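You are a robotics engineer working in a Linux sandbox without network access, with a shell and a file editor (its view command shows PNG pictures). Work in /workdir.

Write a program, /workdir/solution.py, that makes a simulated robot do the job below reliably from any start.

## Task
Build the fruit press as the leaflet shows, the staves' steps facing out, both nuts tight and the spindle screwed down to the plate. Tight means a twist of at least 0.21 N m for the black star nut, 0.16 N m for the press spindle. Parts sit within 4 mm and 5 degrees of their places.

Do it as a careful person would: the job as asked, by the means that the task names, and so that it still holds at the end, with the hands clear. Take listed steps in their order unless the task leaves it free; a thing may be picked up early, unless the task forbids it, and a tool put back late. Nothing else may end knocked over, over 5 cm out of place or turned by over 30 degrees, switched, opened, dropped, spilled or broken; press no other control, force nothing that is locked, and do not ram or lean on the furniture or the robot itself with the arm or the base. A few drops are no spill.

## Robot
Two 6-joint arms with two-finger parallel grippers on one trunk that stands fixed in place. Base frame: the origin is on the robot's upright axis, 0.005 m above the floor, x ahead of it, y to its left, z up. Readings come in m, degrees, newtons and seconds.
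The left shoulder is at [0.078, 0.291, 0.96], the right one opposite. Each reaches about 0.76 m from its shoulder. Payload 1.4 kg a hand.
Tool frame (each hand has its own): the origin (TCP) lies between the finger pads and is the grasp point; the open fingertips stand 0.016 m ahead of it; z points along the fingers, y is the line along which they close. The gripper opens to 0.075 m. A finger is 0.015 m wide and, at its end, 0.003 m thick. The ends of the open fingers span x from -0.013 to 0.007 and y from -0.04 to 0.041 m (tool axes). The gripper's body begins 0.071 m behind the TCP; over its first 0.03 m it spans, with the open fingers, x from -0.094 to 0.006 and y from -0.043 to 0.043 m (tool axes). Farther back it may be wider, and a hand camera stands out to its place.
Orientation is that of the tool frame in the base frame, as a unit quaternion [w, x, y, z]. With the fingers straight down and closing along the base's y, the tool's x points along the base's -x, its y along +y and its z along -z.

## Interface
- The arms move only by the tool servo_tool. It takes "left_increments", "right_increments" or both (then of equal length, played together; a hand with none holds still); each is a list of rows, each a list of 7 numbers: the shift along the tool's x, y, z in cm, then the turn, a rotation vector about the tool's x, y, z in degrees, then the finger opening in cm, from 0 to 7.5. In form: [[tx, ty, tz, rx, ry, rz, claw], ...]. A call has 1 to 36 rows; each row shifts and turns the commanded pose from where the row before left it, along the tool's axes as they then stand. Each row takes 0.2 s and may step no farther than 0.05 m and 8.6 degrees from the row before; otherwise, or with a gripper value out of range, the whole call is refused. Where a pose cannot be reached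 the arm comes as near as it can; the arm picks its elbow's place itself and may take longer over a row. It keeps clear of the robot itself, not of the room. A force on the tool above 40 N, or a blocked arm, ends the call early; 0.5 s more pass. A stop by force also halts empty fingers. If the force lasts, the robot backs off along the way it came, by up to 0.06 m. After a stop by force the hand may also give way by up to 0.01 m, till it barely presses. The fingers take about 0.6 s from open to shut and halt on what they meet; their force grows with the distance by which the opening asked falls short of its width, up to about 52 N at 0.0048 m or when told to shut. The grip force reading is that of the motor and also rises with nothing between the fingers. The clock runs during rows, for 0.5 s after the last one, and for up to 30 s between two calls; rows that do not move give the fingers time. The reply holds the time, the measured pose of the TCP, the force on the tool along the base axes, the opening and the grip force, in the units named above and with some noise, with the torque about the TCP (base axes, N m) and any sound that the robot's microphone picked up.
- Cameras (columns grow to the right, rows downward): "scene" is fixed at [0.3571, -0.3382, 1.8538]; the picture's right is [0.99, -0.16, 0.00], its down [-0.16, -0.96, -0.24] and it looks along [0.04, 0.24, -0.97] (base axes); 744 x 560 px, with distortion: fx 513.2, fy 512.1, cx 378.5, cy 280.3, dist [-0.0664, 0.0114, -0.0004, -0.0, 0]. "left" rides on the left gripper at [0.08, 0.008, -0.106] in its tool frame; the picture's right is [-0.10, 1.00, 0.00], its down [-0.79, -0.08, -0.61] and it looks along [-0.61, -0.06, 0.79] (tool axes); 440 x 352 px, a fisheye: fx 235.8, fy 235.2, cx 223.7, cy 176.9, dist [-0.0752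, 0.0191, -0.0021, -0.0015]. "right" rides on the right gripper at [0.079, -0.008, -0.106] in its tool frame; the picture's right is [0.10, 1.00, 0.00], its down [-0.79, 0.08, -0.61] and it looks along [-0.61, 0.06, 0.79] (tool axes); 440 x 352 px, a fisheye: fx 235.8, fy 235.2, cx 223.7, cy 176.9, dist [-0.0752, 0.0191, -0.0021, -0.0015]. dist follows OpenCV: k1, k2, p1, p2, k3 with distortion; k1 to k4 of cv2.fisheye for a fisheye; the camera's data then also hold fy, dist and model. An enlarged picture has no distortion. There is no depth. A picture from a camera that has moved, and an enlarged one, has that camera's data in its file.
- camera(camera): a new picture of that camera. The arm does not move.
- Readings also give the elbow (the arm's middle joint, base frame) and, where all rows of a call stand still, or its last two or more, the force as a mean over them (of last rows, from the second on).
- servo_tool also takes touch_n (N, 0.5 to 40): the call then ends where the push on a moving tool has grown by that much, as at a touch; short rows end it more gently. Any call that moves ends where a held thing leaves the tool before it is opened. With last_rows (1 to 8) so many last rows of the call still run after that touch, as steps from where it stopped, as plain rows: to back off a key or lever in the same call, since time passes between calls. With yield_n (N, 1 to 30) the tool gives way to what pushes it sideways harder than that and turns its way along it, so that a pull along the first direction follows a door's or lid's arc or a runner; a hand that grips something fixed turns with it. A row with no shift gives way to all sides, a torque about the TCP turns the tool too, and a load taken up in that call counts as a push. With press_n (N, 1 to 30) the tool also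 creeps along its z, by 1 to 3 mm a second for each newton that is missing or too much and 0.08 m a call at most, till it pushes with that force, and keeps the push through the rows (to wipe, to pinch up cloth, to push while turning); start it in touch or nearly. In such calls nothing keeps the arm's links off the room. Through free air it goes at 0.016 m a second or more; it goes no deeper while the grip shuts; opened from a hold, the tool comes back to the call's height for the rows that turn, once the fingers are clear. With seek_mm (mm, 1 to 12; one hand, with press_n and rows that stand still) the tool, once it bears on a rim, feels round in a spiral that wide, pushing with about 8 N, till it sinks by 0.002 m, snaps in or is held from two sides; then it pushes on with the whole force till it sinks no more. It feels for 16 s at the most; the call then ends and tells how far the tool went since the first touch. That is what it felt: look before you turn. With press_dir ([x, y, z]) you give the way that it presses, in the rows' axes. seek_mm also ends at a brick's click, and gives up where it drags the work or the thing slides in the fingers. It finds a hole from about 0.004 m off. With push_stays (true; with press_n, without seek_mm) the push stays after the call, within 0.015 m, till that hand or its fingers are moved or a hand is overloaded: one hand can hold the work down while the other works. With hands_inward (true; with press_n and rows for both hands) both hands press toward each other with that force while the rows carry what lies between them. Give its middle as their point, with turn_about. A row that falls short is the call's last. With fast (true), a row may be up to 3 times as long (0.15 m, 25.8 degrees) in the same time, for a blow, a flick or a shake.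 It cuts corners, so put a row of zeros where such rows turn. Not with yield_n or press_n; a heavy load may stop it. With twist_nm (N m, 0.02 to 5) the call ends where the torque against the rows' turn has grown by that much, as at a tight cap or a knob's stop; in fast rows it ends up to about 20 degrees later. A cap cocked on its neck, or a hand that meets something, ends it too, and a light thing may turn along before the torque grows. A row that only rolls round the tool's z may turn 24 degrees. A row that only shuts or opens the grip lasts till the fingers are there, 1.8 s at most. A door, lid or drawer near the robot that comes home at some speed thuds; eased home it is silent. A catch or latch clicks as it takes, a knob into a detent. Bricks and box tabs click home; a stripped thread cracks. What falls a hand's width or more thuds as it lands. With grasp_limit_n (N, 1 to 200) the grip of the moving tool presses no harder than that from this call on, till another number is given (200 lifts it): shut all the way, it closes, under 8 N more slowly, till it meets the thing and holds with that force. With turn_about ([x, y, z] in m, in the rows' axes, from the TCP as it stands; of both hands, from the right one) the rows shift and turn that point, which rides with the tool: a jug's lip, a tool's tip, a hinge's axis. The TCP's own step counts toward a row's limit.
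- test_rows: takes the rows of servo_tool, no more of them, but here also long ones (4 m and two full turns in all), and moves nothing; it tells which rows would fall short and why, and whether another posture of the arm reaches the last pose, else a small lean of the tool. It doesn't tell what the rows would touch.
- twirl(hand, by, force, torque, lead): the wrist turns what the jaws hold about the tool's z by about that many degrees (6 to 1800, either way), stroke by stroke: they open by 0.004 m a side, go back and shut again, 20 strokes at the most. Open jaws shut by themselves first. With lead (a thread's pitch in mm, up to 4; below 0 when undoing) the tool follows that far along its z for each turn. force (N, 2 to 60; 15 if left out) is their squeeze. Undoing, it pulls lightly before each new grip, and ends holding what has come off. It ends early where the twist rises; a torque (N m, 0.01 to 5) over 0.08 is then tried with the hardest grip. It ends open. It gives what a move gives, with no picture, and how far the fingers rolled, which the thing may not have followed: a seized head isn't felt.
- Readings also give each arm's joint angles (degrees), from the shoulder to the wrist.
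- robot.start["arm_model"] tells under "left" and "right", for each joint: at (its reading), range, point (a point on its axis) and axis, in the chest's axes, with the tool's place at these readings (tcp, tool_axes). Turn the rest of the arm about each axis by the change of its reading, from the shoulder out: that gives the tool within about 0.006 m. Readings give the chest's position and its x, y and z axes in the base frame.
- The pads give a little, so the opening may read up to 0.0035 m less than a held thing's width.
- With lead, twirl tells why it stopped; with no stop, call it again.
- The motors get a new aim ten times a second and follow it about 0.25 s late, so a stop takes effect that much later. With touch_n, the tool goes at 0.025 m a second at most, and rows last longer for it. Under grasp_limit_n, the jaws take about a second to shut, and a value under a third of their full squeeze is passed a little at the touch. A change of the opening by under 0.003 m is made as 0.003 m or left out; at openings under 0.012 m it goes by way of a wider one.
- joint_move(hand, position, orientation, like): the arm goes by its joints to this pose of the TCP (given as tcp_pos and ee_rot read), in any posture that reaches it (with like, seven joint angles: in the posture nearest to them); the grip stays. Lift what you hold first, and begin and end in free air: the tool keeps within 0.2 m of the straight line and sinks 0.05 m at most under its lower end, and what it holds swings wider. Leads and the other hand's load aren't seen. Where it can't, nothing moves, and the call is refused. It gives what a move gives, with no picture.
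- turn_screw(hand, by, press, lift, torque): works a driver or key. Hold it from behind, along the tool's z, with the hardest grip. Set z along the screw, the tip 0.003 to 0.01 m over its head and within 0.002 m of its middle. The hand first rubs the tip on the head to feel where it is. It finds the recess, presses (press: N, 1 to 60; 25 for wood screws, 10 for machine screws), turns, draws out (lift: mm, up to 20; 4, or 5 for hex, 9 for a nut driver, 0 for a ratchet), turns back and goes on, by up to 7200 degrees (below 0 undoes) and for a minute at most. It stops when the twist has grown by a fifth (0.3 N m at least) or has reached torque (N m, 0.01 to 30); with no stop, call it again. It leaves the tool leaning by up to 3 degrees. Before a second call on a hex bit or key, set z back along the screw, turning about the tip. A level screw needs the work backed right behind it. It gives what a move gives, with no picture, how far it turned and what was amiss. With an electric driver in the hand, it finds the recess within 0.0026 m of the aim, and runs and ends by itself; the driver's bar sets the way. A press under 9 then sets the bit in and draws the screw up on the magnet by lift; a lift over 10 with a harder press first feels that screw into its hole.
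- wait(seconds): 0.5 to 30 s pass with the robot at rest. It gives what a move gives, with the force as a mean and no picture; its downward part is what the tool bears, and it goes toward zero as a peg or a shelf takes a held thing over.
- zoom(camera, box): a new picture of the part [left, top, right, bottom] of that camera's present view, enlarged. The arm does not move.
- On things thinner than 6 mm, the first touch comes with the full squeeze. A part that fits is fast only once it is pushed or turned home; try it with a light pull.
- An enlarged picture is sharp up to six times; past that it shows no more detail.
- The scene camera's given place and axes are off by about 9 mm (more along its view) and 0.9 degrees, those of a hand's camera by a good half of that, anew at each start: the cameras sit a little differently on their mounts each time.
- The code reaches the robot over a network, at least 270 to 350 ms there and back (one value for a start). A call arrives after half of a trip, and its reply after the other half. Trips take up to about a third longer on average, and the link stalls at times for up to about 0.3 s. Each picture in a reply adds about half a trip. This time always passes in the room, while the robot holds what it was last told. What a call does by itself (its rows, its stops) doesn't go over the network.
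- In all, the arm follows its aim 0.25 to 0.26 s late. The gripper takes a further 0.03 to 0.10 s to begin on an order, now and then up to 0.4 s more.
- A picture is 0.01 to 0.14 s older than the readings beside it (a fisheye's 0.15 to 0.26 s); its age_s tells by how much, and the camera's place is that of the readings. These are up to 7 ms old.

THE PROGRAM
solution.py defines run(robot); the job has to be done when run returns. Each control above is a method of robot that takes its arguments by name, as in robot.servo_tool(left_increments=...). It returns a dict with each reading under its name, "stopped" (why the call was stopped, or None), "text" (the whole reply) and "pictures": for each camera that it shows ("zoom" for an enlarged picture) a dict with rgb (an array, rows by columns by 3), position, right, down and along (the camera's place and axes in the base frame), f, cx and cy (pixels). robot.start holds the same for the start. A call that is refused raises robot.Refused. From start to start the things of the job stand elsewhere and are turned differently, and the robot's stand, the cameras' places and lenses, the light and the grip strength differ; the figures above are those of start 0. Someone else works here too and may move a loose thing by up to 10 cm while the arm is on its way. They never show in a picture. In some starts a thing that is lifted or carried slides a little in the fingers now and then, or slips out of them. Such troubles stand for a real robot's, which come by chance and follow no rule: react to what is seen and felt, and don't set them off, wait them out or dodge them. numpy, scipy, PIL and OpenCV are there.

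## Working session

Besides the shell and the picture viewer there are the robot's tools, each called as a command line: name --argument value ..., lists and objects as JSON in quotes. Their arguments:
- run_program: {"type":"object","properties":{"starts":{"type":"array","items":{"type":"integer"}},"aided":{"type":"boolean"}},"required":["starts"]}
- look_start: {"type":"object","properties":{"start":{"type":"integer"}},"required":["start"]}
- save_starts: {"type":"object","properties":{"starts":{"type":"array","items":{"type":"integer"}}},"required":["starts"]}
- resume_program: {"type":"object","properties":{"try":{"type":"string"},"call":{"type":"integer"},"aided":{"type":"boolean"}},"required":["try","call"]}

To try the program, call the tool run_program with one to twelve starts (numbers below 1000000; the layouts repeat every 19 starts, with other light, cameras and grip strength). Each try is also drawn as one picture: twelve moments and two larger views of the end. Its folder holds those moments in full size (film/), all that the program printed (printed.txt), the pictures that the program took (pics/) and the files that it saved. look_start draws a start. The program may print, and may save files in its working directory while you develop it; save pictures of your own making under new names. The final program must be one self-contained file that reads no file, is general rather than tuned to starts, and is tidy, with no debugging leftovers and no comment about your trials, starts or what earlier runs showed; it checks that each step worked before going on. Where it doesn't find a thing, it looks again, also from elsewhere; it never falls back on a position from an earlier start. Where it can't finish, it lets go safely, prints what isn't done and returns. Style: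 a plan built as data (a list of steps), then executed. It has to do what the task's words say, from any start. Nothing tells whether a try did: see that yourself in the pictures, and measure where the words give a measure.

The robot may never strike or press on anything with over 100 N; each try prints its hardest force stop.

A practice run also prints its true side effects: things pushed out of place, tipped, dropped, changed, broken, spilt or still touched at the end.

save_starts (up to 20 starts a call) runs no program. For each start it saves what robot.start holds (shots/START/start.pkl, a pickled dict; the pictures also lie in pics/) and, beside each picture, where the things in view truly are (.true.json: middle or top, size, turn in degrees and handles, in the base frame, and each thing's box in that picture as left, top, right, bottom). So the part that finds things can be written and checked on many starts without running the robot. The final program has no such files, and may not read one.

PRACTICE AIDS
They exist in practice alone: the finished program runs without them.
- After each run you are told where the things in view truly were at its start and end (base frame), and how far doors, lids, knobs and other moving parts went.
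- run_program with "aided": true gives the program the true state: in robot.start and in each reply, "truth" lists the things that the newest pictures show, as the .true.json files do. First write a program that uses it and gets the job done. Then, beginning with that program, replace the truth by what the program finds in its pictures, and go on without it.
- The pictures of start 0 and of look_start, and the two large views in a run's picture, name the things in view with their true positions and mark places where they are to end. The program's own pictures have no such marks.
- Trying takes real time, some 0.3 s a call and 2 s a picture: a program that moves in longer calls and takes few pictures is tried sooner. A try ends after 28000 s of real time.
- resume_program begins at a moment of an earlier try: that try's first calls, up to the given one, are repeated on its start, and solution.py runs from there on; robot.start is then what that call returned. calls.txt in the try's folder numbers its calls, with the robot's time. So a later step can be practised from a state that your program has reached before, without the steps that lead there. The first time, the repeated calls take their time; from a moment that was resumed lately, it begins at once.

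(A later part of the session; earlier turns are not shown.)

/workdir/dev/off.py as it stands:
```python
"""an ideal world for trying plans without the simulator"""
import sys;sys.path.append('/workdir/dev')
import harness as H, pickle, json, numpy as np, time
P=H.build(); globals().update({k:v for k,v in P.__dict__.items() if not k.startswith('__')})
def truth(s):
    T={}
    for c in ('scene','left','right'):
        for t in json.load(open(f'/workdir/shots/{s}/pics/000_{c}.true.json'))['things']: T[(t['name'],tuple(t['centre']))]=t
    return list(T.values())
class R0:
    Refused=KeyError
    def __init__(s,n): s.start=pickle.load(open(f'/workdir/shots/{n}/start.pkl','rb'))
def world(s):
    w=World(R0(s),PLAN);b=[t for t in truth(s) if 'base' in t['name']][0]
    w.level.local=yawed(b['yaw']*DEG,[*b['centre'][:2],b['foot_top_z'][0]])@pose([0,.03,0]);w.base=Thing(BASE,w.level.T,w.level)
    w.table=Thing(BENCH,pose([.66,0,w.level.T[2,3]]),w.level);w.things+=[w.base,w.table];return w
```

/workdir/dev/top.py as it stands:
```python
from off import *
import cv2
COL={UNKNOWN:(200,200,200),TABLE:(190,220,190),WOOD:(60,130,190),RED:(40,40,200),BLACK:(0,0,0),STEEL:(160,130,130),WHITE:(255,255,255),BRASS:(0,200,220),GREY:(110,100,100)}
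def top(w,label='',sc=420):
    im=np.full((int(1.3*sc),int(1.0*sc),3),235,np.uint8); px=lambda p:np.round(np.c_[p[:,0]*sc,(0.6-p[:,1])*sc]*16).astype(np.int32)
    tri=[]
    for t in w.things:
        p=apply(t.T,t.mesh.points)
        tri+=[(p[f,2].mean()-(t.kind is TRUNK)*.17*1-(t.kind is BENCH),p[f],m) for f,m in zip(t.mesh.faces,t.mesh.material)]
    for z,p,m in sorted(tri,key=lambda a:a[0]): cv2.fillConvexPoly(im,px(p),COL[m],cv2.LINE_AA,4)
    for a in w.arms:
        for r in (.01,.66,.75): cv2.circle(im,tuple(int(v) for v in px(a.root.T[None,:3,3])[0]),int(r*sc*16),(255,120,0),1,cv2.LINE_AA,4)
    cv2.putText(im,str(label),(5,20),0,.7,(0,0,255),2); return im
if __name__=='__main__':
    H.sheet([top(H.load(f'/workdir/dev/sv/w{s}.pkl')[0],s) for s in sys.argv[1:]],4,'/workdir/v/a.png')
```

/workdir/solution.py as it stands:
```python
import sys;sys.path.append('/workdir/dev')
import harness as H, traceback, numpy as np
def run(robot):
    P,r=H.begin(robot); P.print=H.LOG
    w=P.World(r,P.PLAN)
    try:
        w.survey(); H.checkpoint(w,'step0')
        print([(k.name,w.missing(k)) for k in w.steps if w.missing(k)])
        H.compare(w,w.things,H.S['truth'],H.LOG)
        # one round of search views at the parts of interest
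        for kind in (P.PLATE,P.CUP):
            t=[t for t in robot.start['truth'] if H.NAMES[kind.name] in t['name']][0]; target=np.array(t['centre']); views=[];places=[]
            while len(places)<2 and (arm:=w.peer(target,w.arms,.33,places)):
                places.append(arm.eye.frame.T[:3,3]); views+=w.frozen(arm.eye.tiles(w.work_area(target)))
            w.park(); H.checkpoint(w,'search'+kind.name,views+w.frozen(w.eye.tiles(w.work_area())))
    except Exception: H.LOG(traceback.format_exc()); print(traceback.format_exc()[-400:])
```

```bash
cd /workdir; cat src/f_plan.py; cat dev/runner.py; cat dev/build.py; cat tr
```

```text
# ---------------------------------------------------------------- planning

class Thing(Frame):
    """Something in the room."""

    def __init__(self, kind, T, parent):
        super().__init__(T, None, kind.mesh)
        self.kind, self.place, self.tight, self.vacated = kind, None, False, []
        self.put(T, parent)

    def off(self):
        """How far a part is from its place on the press, in the axes of that place."""
        return twist(inv(self.place.T) @ self.T)

    def sits_well(self, mm=4.0, degrees=5.0, thread=0.0):
        off = self.off()
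        off[2] -= np.clip(off[2], 0, thread * MM)
        return norm(off[:3]) < mm * MM and norm(off[3:] * (1, 1, self.kind.turns < 8)) < degrees * DEG

    def skin(self):
        return apply(self.T, self.kind.skin)

    def centre(self):
        return apply(self.T, self.mesh.centre)

    def distance(self, points, within):
        """The distance of points from the thing, where that is less than `within`."""
        near = cdist([self.centre()], points)[0] < self.mesh.radius + within
        distance = within.copy()
        if near.any():
            distance[near] = self.kind.distance(apply(inv(self.T), points[near]))
        return distance


def room(points, obstacles, radius=0.0, enough=0.03):
    """The least gap between the obstacles and each set of balls."""
    radius = np.broadcast_to(radius, points.shape[:-1]).ravel()
    distance = within = radius + enough
    for obstacle in obstacles:
        distance = np.minimum(distance, obstacle.distance(points.reshape(-1, 3), within))
    return (distance - radius).reshape(points.shape[:-1]).min(-1)


def clearance(arm, q, obstacles, opening=None):
    """The least gap round an arm in each posture: with what it holds, or empty at another opening."""
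    chain = arm.chain(q)
    gap = room(arm.balls(chain, max(arm.width, arm.opening) if opening is None else opening), obstacles, BALL_RADIUS)
    if opening is None and arm.held:
        gap = np.minimum(gap, room(apply(chain[6] @ arm.held.local, arm.held.kind.skin), obstacles))
    return gap


def displaced(arm, q, shift):
    """A posture with the tool shifted, and otherwise much the same."""
    for _ in range(6):
        chain = arm.chain(q)
        J = jacobian(chain, chain[6, :3, 3]) * np.repeat([1, 0.1], 3)[:, None]
        q = np.clip(q + np.linalg.solve(J.T @ J + 4e-4 * np.eye(6), shift @ J[:3] / 6), *(JOINT_RANGE + [[3 * DEG], [-3 * DEG]]))
    return q


def route(arm, goal, obstacles):
    """Waypoints in joint space that keep clear of the obstacles, or None."""
    ends = np.array([arm.q, goal])
    tight = np.minimum(clearance(arm, ends, obstacles), 0.022) - 0.002
    if tight[1] < -0.006:
        return None
    span = np.array([0.5, 0.5, 0.4, 0.24, 0.17, 0.1])
    nodes = [*ends, *[displaced(arm, q, h * Z) for q in (*ends, ends.mean(0)) for h in (0.04, 0.09, 0.16, 0.26)]]
    rng = np.random.default_rng(0)
    for extra, slope, wide in ((0, 0.2, 0.02), (0, 0.03, 0.02), (40, 0.03, 0.016), (40, 0, 0.008)):
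        nodes += [nodes[k % 14] + rng.normal(0, 18 * DEG, 6) for k in range(extra)]
        nodes += [displaced(arm, arm.q, np.r_[aside, h]) for aside in rng.uniform(-0.15, 0.15, (extra // 2, 2)) for h in (0, 0.16)]
        points = np.array([q for k, q in enumerate(nodes) if k < 2 or (in_range(q) and clearance(arm, q, obstacles) > 0.008)])
        cost = cdist(points * span, points * span) + 0.05
        known = set()
        while True:
            length, before = dijkstra(cost, indices=1, return_predecessors=True)
            if length[0] > 100:
                break
            way = [0]
            while way[-1] != 1:
                way.append(before[way[-1]])
            legs = [leg for leg in zip(way, way[1:]) if leg not in known]
            if not legs:
                return points[way[1:]]
            a, b = legs[0]
            q = np.linspace(points[a], points[b], int(cost[a, b] / 0.012))
            needed = np.minimum((tight + slope * cdist(q * span, ends * span)).min(1), wide)
            if (clearance(arm, q, obstacles) < needed).any():
                cost[a, b] = cost[b, a] = 1000
            known.add((a, b))
    return None


def viewpoints(arm, target, obstacles, distances, rolls=(0,)):
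    """Free postures from which the hand's camera sees a point beside its fingers, and where the camera then is."""
    heading, slant, distance, roll = grid(np.arange(0, 360, 15) * DEG, np.arange(10, 75, 12) * DEG, distances, rolls).T
    sight = tool_axes(heading, slant, roll * DEG)
    place = target - sight[:, :, 2] * distance[:, None]
    q = arm.solve(poses(place, sight @ rot(14 * DEG * Y)) @ pose(-arm.eye.frame.local[:3, 3]))
    easy = np.flatnonzero(awkwardness(q) < 0.8)
    free = easy[clearance(arm, q[easy], obstacles, WIDE_OPEN) > 0.025]
    return q[free], place[free]


KEY_BALLS = (BALL_LINK == 6) & ((BALL_PLACE[:, 2] > 0.014) | (BALL_PLACE[:, 0] > 0.08) | (BALL_PLACE[:, 2] < -0.17))
LIFT, LEAST_GAP = [pose(0.04 * Z)], 0.0012
Carry = namedtuple("Carry", "thing arm grasp to goal")


def rough_costs(world, kind, places):
    """For each place of a part, the cost of each grasp with each arm, heeding only the joints and the table."""
    if len(places) > 60:
        return np.vstack([rough_costs(world, kind, some) for some in np.array_split(places, 2)])
    tools = places[:, None] @ kind.grasps
    costs = np.full((len(places), 2, len(kind.grasps)), np.inf)
    down = tools[..., 2, 2] < 0.2
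    for k, arm in enumerate(world.arms):
        costs[:, k][down] = awkwardness(arm.solve(tools[down]))
    some = np.isfinite(costs).any(1)
    low = np.zeros(some.shape, bool)
    low[some] = room(apply(tools[some], BALL_PLACE[KEY_BALLS]), [world.table], BALL_RADIUS[KEY_BALLS]) < 0
    return np.where(low[:, None], np.inf, costs + kind.costs)


def true_costs(world, kind, place, rough, gap, moves, obstacles, care=1.0):
    """The costs at one place, with the fingers `gap` off the part and room for the given moves from there."""
    costs = np.full(rough.shape, np.inf)
    others = [thing for thing in obstacles if thing is not world.table]
    for k, arm in enumerate(world.arms):
        some = np.flatnonzero(np.isfinite(rough[k]))
        q = arm.solve(np.array([UPRIGHT, *moves])[:, None] @ place @ kind.grasps[some])
        cost = care * awkwardness(q).max(0) + kind.costs[some]
        some, q, cost = some[cost < np.inf], q[:, cost < np.inf], cost[cost < np.inf]
        balls = arm.balls(arm.chain(q), np.minimum(kind.widths[some] + 2 * gap, WIDE_OPEN))
        spare = room(balls, others, BALL_RADIUS, 0.01).min(0)
        rising = balls[0] + np.array([0, 0.015, 0.035])[:, None, None, None] * Z * bool(moves)
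        clear = room(rising, [world.table, Thing(kind, place, None)], BALL_RADIUS, 0.001).min(0) > 0
        costs[k, some] = np.where(clear & (spare > 0), cost + 2 * (1 - spare / 0.01) ** 2, np.inf)
    return costs


def free_places(world, kind, obstacles, rests):
    """Poses in which a part can be put down for a while: on the table or, if it is broad, on top of the rack."""
    spots = apply(world.table.T, grid(np.arange(-0.32, 0.1, 0.015), np.arange(-0.56, 0.57, 0.015), [0.0]))
    reach = cdist(spots[:, :2], [arm.root.T[:2, 3] for arm in world.arms]).min(1)
    others = [thing for thing in obstacles if thing is not world.table]
    spare = room(spots[:, None] + 0.01 * Z, others, enough=0.13)
    spare = np.minimum(spare, apply(inv(world.table.T), spots)[:, 0] + 0.36)
    chosen = []
    for k in np.argsort(np.abs(reach - 0.42) / 4 - spare):
        if 0.25 < reach[k] < 0.68 and spare[k] > 0.035 and all(norm(spots[k] - spot) > 0.04 for spot in chosen):
            chosen.append(spots[k])
    turns = np.array([T for rest in rests for T in kind.yaws(rest, (22.5 if kind.turns == 2 else 45) * DEG)])
    places = np.array([shifted(turns, spot) for spot in chosen[:50]]).reshape(-1, 4, 4)
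    skins = apply(places, kind.skin)
    on_top = (np.abs(apply(inv(world.table.T), skins)[..., :2]) < (0.35, 0.62)).all((1, 2))
    places = places[on_top & (room(skins, others) > 0.012)]
    for rack in world.loose(RACK) if kind in (BLACK_HOOP, STEEL_HOOP, PLATE) else ():
        high = np.vstack([rack.T @ shifted(turns[turns[:, 2, 2] > 0.9999], (x, 0, 0.025)) for x in (-0.055, -0.03, 0, 0.03, 0.055)])
        places = np.vstack([places, high[room(apply(high, kind.skin), [thing for thing in others if thing is not rack]) > 0.012]])
    return places


def unsteadiness(world, kind, places):
    """A cost for putting a part down near the table's edge, or other than in its usual resting pose."""
    alike = np.abs(places[:, None, 2, 2] - np.array(kind.rests)[:, 2, 2]) < 1e-3
    inward = (inv(world.table.T) @ places)[:, 0, 3] + 0.36
    return 8.0 - 3 * alike[:, 0] - 5 * alike.any(1) + 8 * np.maximum(0.13 - inward, 0)


def place_aside(world, arm, wish=None, shun=None):
    """Where to put the held part down: as wished if the hand can, else where it is handy and far from the points `shun`."""
    kind, obstacles = arm.held.kind, world.obstacles(arm)

    def postures(places):
        return arm.solve(np.array([places, shifted(places, 0.04 * Z)]) @ inv(arm.held.local))

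    def possible(place):
        q = postures(place)
        return awkwardness(q).max() < np.inf and clearance(arm, q, obstacles, min(arm.width + 0.016, WIDE_OPEN)).min() > -0.0015

    if wish is not None and possible(wish):
        return wish
    hanging = pose(turn=tool_axes(0, 20 * DEG)) @ arm.held.local
    hanging[2, 3] -= min(apply(hanging, kind.skin)[:, 2].min(), -0.02)
    places = free_places(world, kind, obstacles, [*kind.rests[:3], hanging])
    costs = 3 * unsteadiness(world, kind, places) + np.minimum(rough_costs(world, kind, places), 6).min(2).mean(1)
    if shun is not None:
        costs += 40 * np.maximum(0.3 - cdist(places[:, :3, 3], shun).min(1), 0)
    costs += 12 * sum(norm(places[:, :3, 3] - spot, axis=1) < 0.07 for spot in arm.held.vacated)
    places = (places[:, None] @ yawed(np.arange(kind.turns) * 2 * np.pi / kind.turns)).reshape(-1, 4, 4)
    costs = np.repeat(costs, kind.turns) + awkwardness(postures(places)).max(0)
    for place in filter(possible, places[np.argsort(costs)[:1500]]):
        return place
    raise Blocked(f"there is no room to put the {kind.name} down")


def pick_costs(world, thing, shift=0.0, without=()):
    """The cost of picking a part up with each arm and grasp, were it shifted or were some other things gone."""
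    T, others = shifted(thing.T, shift), [other for other in world.at_rest() if other not in (thing, *without)]
    return true_costs(world, thing.kind, T, rough_costs(world, thing.kind, T[None])[0], 0.005, LIFT, others)


def movable(world):
    """The loose parts that can be picked up, at least once the other loose parts are gone."""
    parts = [thing for kind in world.steps for thing in world.loose(kind)]
    return [thing for thing in parts if pick_costs(world, thing, without=parts).min() < 8]


def cheapest(starts, spots, goals):
    """The best way from a start to a goal by up to two spots: its cost, the rows that it uses and its first hold."""
    to_go = [goals.min(0)]
    for _ in range(2 if len(spots) else 0):
        to_go.append((spots + (spots + to_go[-1]).min(1, keepdims=True)).min(0) + 3)
    totals = starts + np.array(to_go)[:, None]
    hops, start, first_hold = np.unravel_index(totals.argmin(), totals.shape)
    rows, hold = [start], first_hold
    for onward in to_go[:hops][::-1]:
        spot = (spots[:, hold] + (spots + onward).min(1)).argmin()
        hold = (spots[spot] + onward).argmin()
        rows.append(len(starts) + spot)
    return totals.min(), rows + [len(starts) + len(spots) + goals[:, hold].argmin()], first_hold


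def plan_carry(world, parts, goals, moves, bias=0.0):
    """The first carry on the best way to bring one of some like parts to one of the goals, or None.

    `moves` lead from a goal to where the hand must also be able to go; `bias` is added to the goals' costs.
    """
    kind, best = parts[0].kind, (np.inf, None)
    rest = [thing for thing in world.things if [thing] != parts]
    for by_table in (False, True):
        places = np.array([*[part.T for part in parts], *(free_places(world, kind, rest, kind.rests[:3]) if by_table else []), *goals])
        a, b = len(parts), len(places) - len(goals)
        costs, checked = rough_costs(world, kind, places) + 0.3, set()
        flat, unsteady = costs.reshape(len(places), -1), unsteadiness(world, kind, places[a:b])[:, None]
        for _ in range(120):
            total, rows, hold = cheapest(flat[:a], flat[a:b] + unsteady / 2, flat[b:] + bias)
            if total == np.inf:
                break
            if checked.issuperset(rows):
                arm, grasp = divmod(hold, len(kind.grasps))
                carry = Carry(parts[rows[0]], world.arms[arm], grasp, places[rows[1]], rows[1] - b if len(rows) == 2 else None)
                LOG("  plan", kind.name, round(total, 2), rows, carry.arm.hand, grasp, "lean", round(LEANS[grasp % len(LEANS)] / DEG), len(checked))  # DEV
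                best = min(best, (total, carry), key=first)
                break
            for row in set(rows) - checked:
                obstacles = [thing for thing in world.things if thing is not parts[row]] if row < a else rest
                gap, ways = (0.005, LIFT) if row < a else (0.012, LIFT) if row < b else (LEAST_GAP, moves)
                costs[row] = true_costs(world, kind, places[row], costs[row], gap, ways, obstacles, 1 if row < b else 2)
                checked.add(row)
        if best[0] < 4.5:
            break
    return best[1]


def filling_costs(world, kind, places, moves):
    """The cost of filling all places, beginning with each: a part that is in can block the way to the next."""
    options = []
    for place, rough in zip(places, rough_costs(world, kind, places)):
        costs = true_costs(world, kind, place, rough, LEAST_GAP, moves, [t for t in world.things if t not in world.loose(kind)])
        option = []
        for arm, cost in zip(world.arms, costs):
            some = np.isfinite(cost) & (kind.costs < MAKESHIFT)
            balls = arm.balls(arm.chain(arm.solve(place @ kind.grasps[some])), kind.widths[some] + 2 * LEAST_GAP)
            spare = [room(balls, [Thing(kind, other, None)] * (other != place).any().item(), BALL_RADIUS, 0.01) for other in places]
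            option.append(np.array([cost[some], *spare]))
        options.append(np.hstack(option))
    count = len(places)
    to_go = np.zeros(2 ** count)
    for filled in range(2 ** count - 2, -1, -1):
        present = np.array([filled >> k & 1 for k in range(count)], bool)
        ways = []
        for k in np.flatnonzero(~present):
            spare = options[k][1:][present].min(0, initial=0.01)
            cost = np.where(spare > 0, options[k][0] + 2 * (1 - spare / 0.01) ** 2, np.inf)
            ways.append(cost.min(initial=50) + to_go[filled | 1 << k])
        to_go[filled] = min(ways)
    return np.array(ways)


def plan_base_shift(world, pockets):
    """A pull on the base that brings staves, pockets or nuts well within reach, and the parts in its way; None if none helps."""
    base, home, everything, parts = world.base, world.base.T, world.things, set(movable(world))

    def cost(shift):
        swept = [Thing(BASE, shifted(home, part * shift), None) for part in (0.5, 1.1) if shift.any()]
        crowd = [thing for thing in everything if thing.parent is world.level
                 and thing not in (base, world.table) and room(thing.skin(), swept) < min(room(thing.skin(), [base]), 0.005) - 0.001]
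        if not parts.issuperset(crowd) or apply(inv(world.table.T), base.skin() + shift)[:, 0].min() < -0.39:
            return np.inf, shift, crowd
        base.put(shifted(home, 0.85 * shift), world.level)
        world.things = [thing for thing in everything if thing not in crowd]
        total = 4 * len(crowd) + 100 * norm(shift) + screwing_cost(world) + filling_costs(world, STAVE, base.T @ pockets, LIFT).min()
        total += sum(min(pick_costs(world, stave, without=world.loose(STAVE)).min(), 50) for stave in world.loose(STAVE))
        world.things = everything
        base.put(home, world.level)
        LOG("  base shift", shift / MM, total, len(crowd))  # DEV
        return total, shift, crowd

    now = cost(0 * Z)[0]
    if now < 50:
        return None
    ways = -axis_turn(2, bearing(home[:3, 0]) + np.arange(-60, 61, 20) * DEG)[:, :, 1]
    total, *pull = min((cost(length * way) for length in (0.042, 0.07, 0.1) for way in ways), key=first)
    return pull if total < now - 20 else None


Drag = namedtuple("Drag", "cost arm hook start slack shift")


def slides(world, thing):
    """The free, straight slides over the table that bring a part nearer to hand, each with a cost for where it ends."""
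    def cost(shift):
        return min(pick_costs(world, thing, shift).min(), 8) + 30 * max(world.reach(thing.centre() + shift) - 0.55, 0)

    skin, others = thing.skin(), [other for other in world.at_rest() if other not in (thing, world.table)]
    least, now, options = min(room(skin, others) - 0.001, 0.005), cost(0.0), []
    for way in axis_turn(2, np.arange(0, 360, 10) * DEG)[:, :, 0]:
        shifts = np.arange(0.01, 0.165, 0.01)[:, None] * way
        count = np.cumprod(room(skin + shifts[:, None], others) > least).sum()
        options += sorted(((cost(shift), shift) for shift in shifts[1:count][::-2]), key=first)[:1]
    return sorted((option for option in options if option[0] < now - 0.5), key=first)


def plan_drag(world, thing, options, arms, rake=None):
    """How best to make one of a part's slides with the shut fingers, or with the plate held in the pose `rake`; or None."""
    others = [other for other in world.at_rest() if other not in (thing, world.table) and (rake is None or other.kind is not PLATE)]
    blade = PAD[PAD[:, 2] > 0.0155] if rake is None else apply(rake, np.vstack([PLATE.mesh.points[48:144], PLATE.skin]))
    radii, best = np.r_[BALL_RADIUS, np.zeros(len(blade))], None
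    for (cost, shift), arm in itertools.product(options, arms):
        if best and best.cost < cost + 1:
            break
        way = unit(shift)
        line = np.r_[thing.centre()[:2], world.table.T[2, 3] + 0.003] + np.arange(-0.13, 0.13, 0.001)[:, None] * way
        solid = room(line[:, None] + 0.005 * Z, [thing]) < 0
        entry = line[np.flatnonzero(solid[1:] & ~solid[:-1]).max(initial=0)]
        leans = np.arange(24, 85, 6) if world.reach(entry) > 0.35 else np.arange(-60, 25, 12)
        heading, lean, roll, slack, aside = grid(range(-30, 31, 10), leans, range(-100, 101, 25), (8, 12, 17, 26, 40), (0, -32, 32)).T
        R = tool_axes(bearing(entry - arm.root.T[:3, 3]) + heading * DEG, lean * DEG, roll * DEG)
        hook = blade[(R[:, 2] @ blade.T).argmin(1)]
        start = poses(entry + MM * (np.outer(aside, np.cross(way, Z)) - np.outer(slack, way)), R) @ poses(-hook, np.eye(3))
        pull = shift + MM * np.outer(slack, way)
        q = arm.solve(np.array([shifted(start, by) for by in (0, 0.02 * Z, 0.04 * Z, pull / 3, 2 * pull / 3, pull, pull + 0.04 * Z)]))
        total = cost + awkwardness(q).max(0) + slack / 20 + 2 * (aside != 0)
        order = np.argsort(total)[:(total < (best.cost if best else np.inf)).sum()]
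        for some in np.array_split(order, len(order) // 100 + 1):
            chain = arm.chain(q[:, some])
            balls = np.concatenate([arm.balls(chain, 0.0 if rake is None else PLATE.widths[0]), apply(chain[6], blade)], -2)
            free = ((room(balls, others, radii, 0.005).min(0) > 0.003) & (room(balls[:3], [thing], radii, 0.005).min(0) > 0.003)
                    & (room(balls[0], [world.table], radii + 0.008 * (radii > 0.01), 0.005) > -0.001))
            steps = np.arange(0, 0.03, 0.001)
            touches = ((k, room(each + steps[:, None, None] * way, [thing], radii) < 0) for k, each in zip(some[free], balls[0, free]))
            k, touch = next((option for option in touches if option[1].any()), (None, None))
            if k is not None:
                best = Drag(total[k], arm, hook[k], start[k], steps[touch.argmax()] * way, shift)
                LOG("  drag", arm.hand, rake is not None, total[k], cost, shift / MM, heading[k], lean[k], roll[k], slack[k], aside[k], q[0, k] / DEG)  # DEV
                break
    return best
import sys;sys.path.append('/workdir/dev')
import harness as H, traceback, os, re, json, collections
def run(robot):
    P,r=H.begin(robot); P.print=H.LOG
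    cfg=json.load(open('/workdir/dev/cfg.json')); n=H.which(robot); H.LOG('start',n,os.getcwd())
    if n not in cfg['full'] and cfg['short']: P.PLAN=[s for s in P.PLAN if not s.torque]
    if 'upto' in cfg: undone=P.undone; P.undone=lambda w:[s for s in undone(w) if any(s is t for t in P.PLAN[:cfg['upto']])]
    count=collections.Counter(); lift=P.Arm.lift
    def lift2(a,*h):
        lift(a,*h)
        if a.held and sys._getframe(1).f_code.co_name=='pick_up':
            k=a.held.kind.name; count[k]+=1
            if f'{k}{count[k]} ' in cfg['drop'].get(str(n),''):
                H.LOG('INJECTED DROP',k); lift(a,.03); a.grip(a.width+.012); a.robot.wait(seconds=.5); a.grip(0); raise P.Stopped('injected')
    P.Arm.lift=lift2
    try: P.run(r)
    except Exception: H.LOG(traceback.format_exc()); print(traceback.format_exc()[-400:])
"""src -> solution.py"""
import glob,ast,re,sys,collections,builtins,symtable
text=''.join(''.join(l for l in open(f) if not l.rstrip().endswith('# DEV')) for f in sorted(glob.glob('/workdir/src/[a-z]_*.py')))
tree=ast.parse(text)
assert not re.search(r'\b(LOG|CHECKPOINT|COMPARE|DEBUG_FIT|TRACE)\b',text)
ns={}; exec(compile(text,'solution.py','exec'),ns)
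words=collections.Counter(re.findall(r'[A-Za-z_]\w*',text))
for n in ast.walk(tree):
    if isinstance(n,(ast.FunctionDef,ast.ClassDef)) and words[n.name]<2 and not n.name.startswith('__') and n.name!='run': print('unused def',n.name)
    if isinstance(n,ast.Attribute) and isinstance(n.ctx,ast.Store) and words[n.attr]<2: print('unused attr',n.attr)
    if isinstance(n,ast.FunctionDef):
        loads={m.id for m in ast.walk(n) if isinstance(m,ast.Name) and isinstance(m.ctx,ast.Load)}
        stores={m.id for m in ast.walk(n) if isinstance(m,ast.Name) and isinstance(m.ctx,ast.Store)}|{a.arg for a in n.args.args}
        for s in stores-loads-{'_','self'}: print('unused local',n.name,s)
for k in ns:
    if words[k]<2 and not k.startswith('__') and k!='run': print('unused global',k)
def walk(t):
    for s in t.get_symbols():
        if s.is_global() and s.is_referenced() and s.get_name() not in ns and not hasattr(builtins,s.get_name()): print('UNDEFINED',t.get_name(),s.get_name())
    for c in t.get_children(): walk(c)
walk(symtable.symtable(text,'s','exec'))
out=sys.argv[1] if sys.argv[1:] else '/workdir/solution.py'
open(out,'w').write(text); print(out,len(text.splitlines()),'lines; longest',max(map(len,text.splitlines())))
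#!/bin/bash
for d in runs/$1_*; do echo "== ${d#*start} $(grep CHECKPOINT $d/log.txt | tail -1 | cut -d' ' -f5-)"; grep "TROUBLE\|suspect\|searched\|built\|Not done\|REFUSED\|Traceback\|INJECT\|!!" $d/log.txt | grep -v "!!.*left the tool\|None .*stops so far" | sed "s/np.int64//g; s/np.float64//g; s/  */ /g; s/ in its pocket, step outward//; s/; the commanded pose is now the measured one//g; s/\['run:[0-9]*', //; s/'//g" | awk '/searched/{n++; s=$0; next} {if(n) print "   " n "x" s; n=0; print} END{if(n) print "   " n "x" s}' | cut -c1-${2:-170} | head -${3:-14}; done
```

```bash
cd /workdir; sleep 500; cat /tmp/fuzz.txt | cut -c1-600
```

```text
841[n51 dr:cup] cupL <pull_base> l nutL nutL r basL basL l r l l l l l r staL(4.0) l blaL blaL <drag> steR steR plaR croL(2.4) nutL nutL nutL spiR(3.5) spiR OK 59s {}
843[n53 mv:sta dr:ste] cupR <pull_base> r nutL basR basR l r r r r r l r l r l r blaL blaR plaR steR steL plaR croR(2.4) nutL nutR spiR spiR OK 66s {'put_down/set_aside stave': -6}
854[n64] cupR l l l l l r l staL(1.5) staL(1.5) r blaL blaL plaR steR steR plaR croR(2.4) nutL nutR spiR spiR OK 38s {}
855[n65 mv:sta] cupR r r r l r l r staL(2.5) r plaL <drag>~fell staL(1.5) l plaL plaL(2.5) <drag>~fell <drag> staL(4.0) l r plaL <drag> <drag> <drag> nutL
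    !no hand can bring the black hoop to its place['insert:315', 'fetch:181', 'take:165', 'free_part:119'] Not done: the black hoop round the staves' feet; the steel h 298s {}
869[n0 mv:nut dr:nut] cupR r l r l l r l l r blaL blaR steR plaR croR(2.4) nutL nutR spiR OK 34s {}
870[n1 mv:ste dr:sta] cupR <pull_base> nutL nutL basR basR r l l l l r r l r l r blaL blaR steR steR plaR croR(2.4) nutR nutL spiR spiR OK 67s {}
846[n56 dr:bla] cupR r r l r r l r l staR(0.9) HALT 450s {}
871[n2 mv:cro dr:spi] cupR l l r l r staL(0.9) l r l l blaL steR steR plaL croR(2.4) nutR nutL spiR(2.5) spiR OK 40s {}
```

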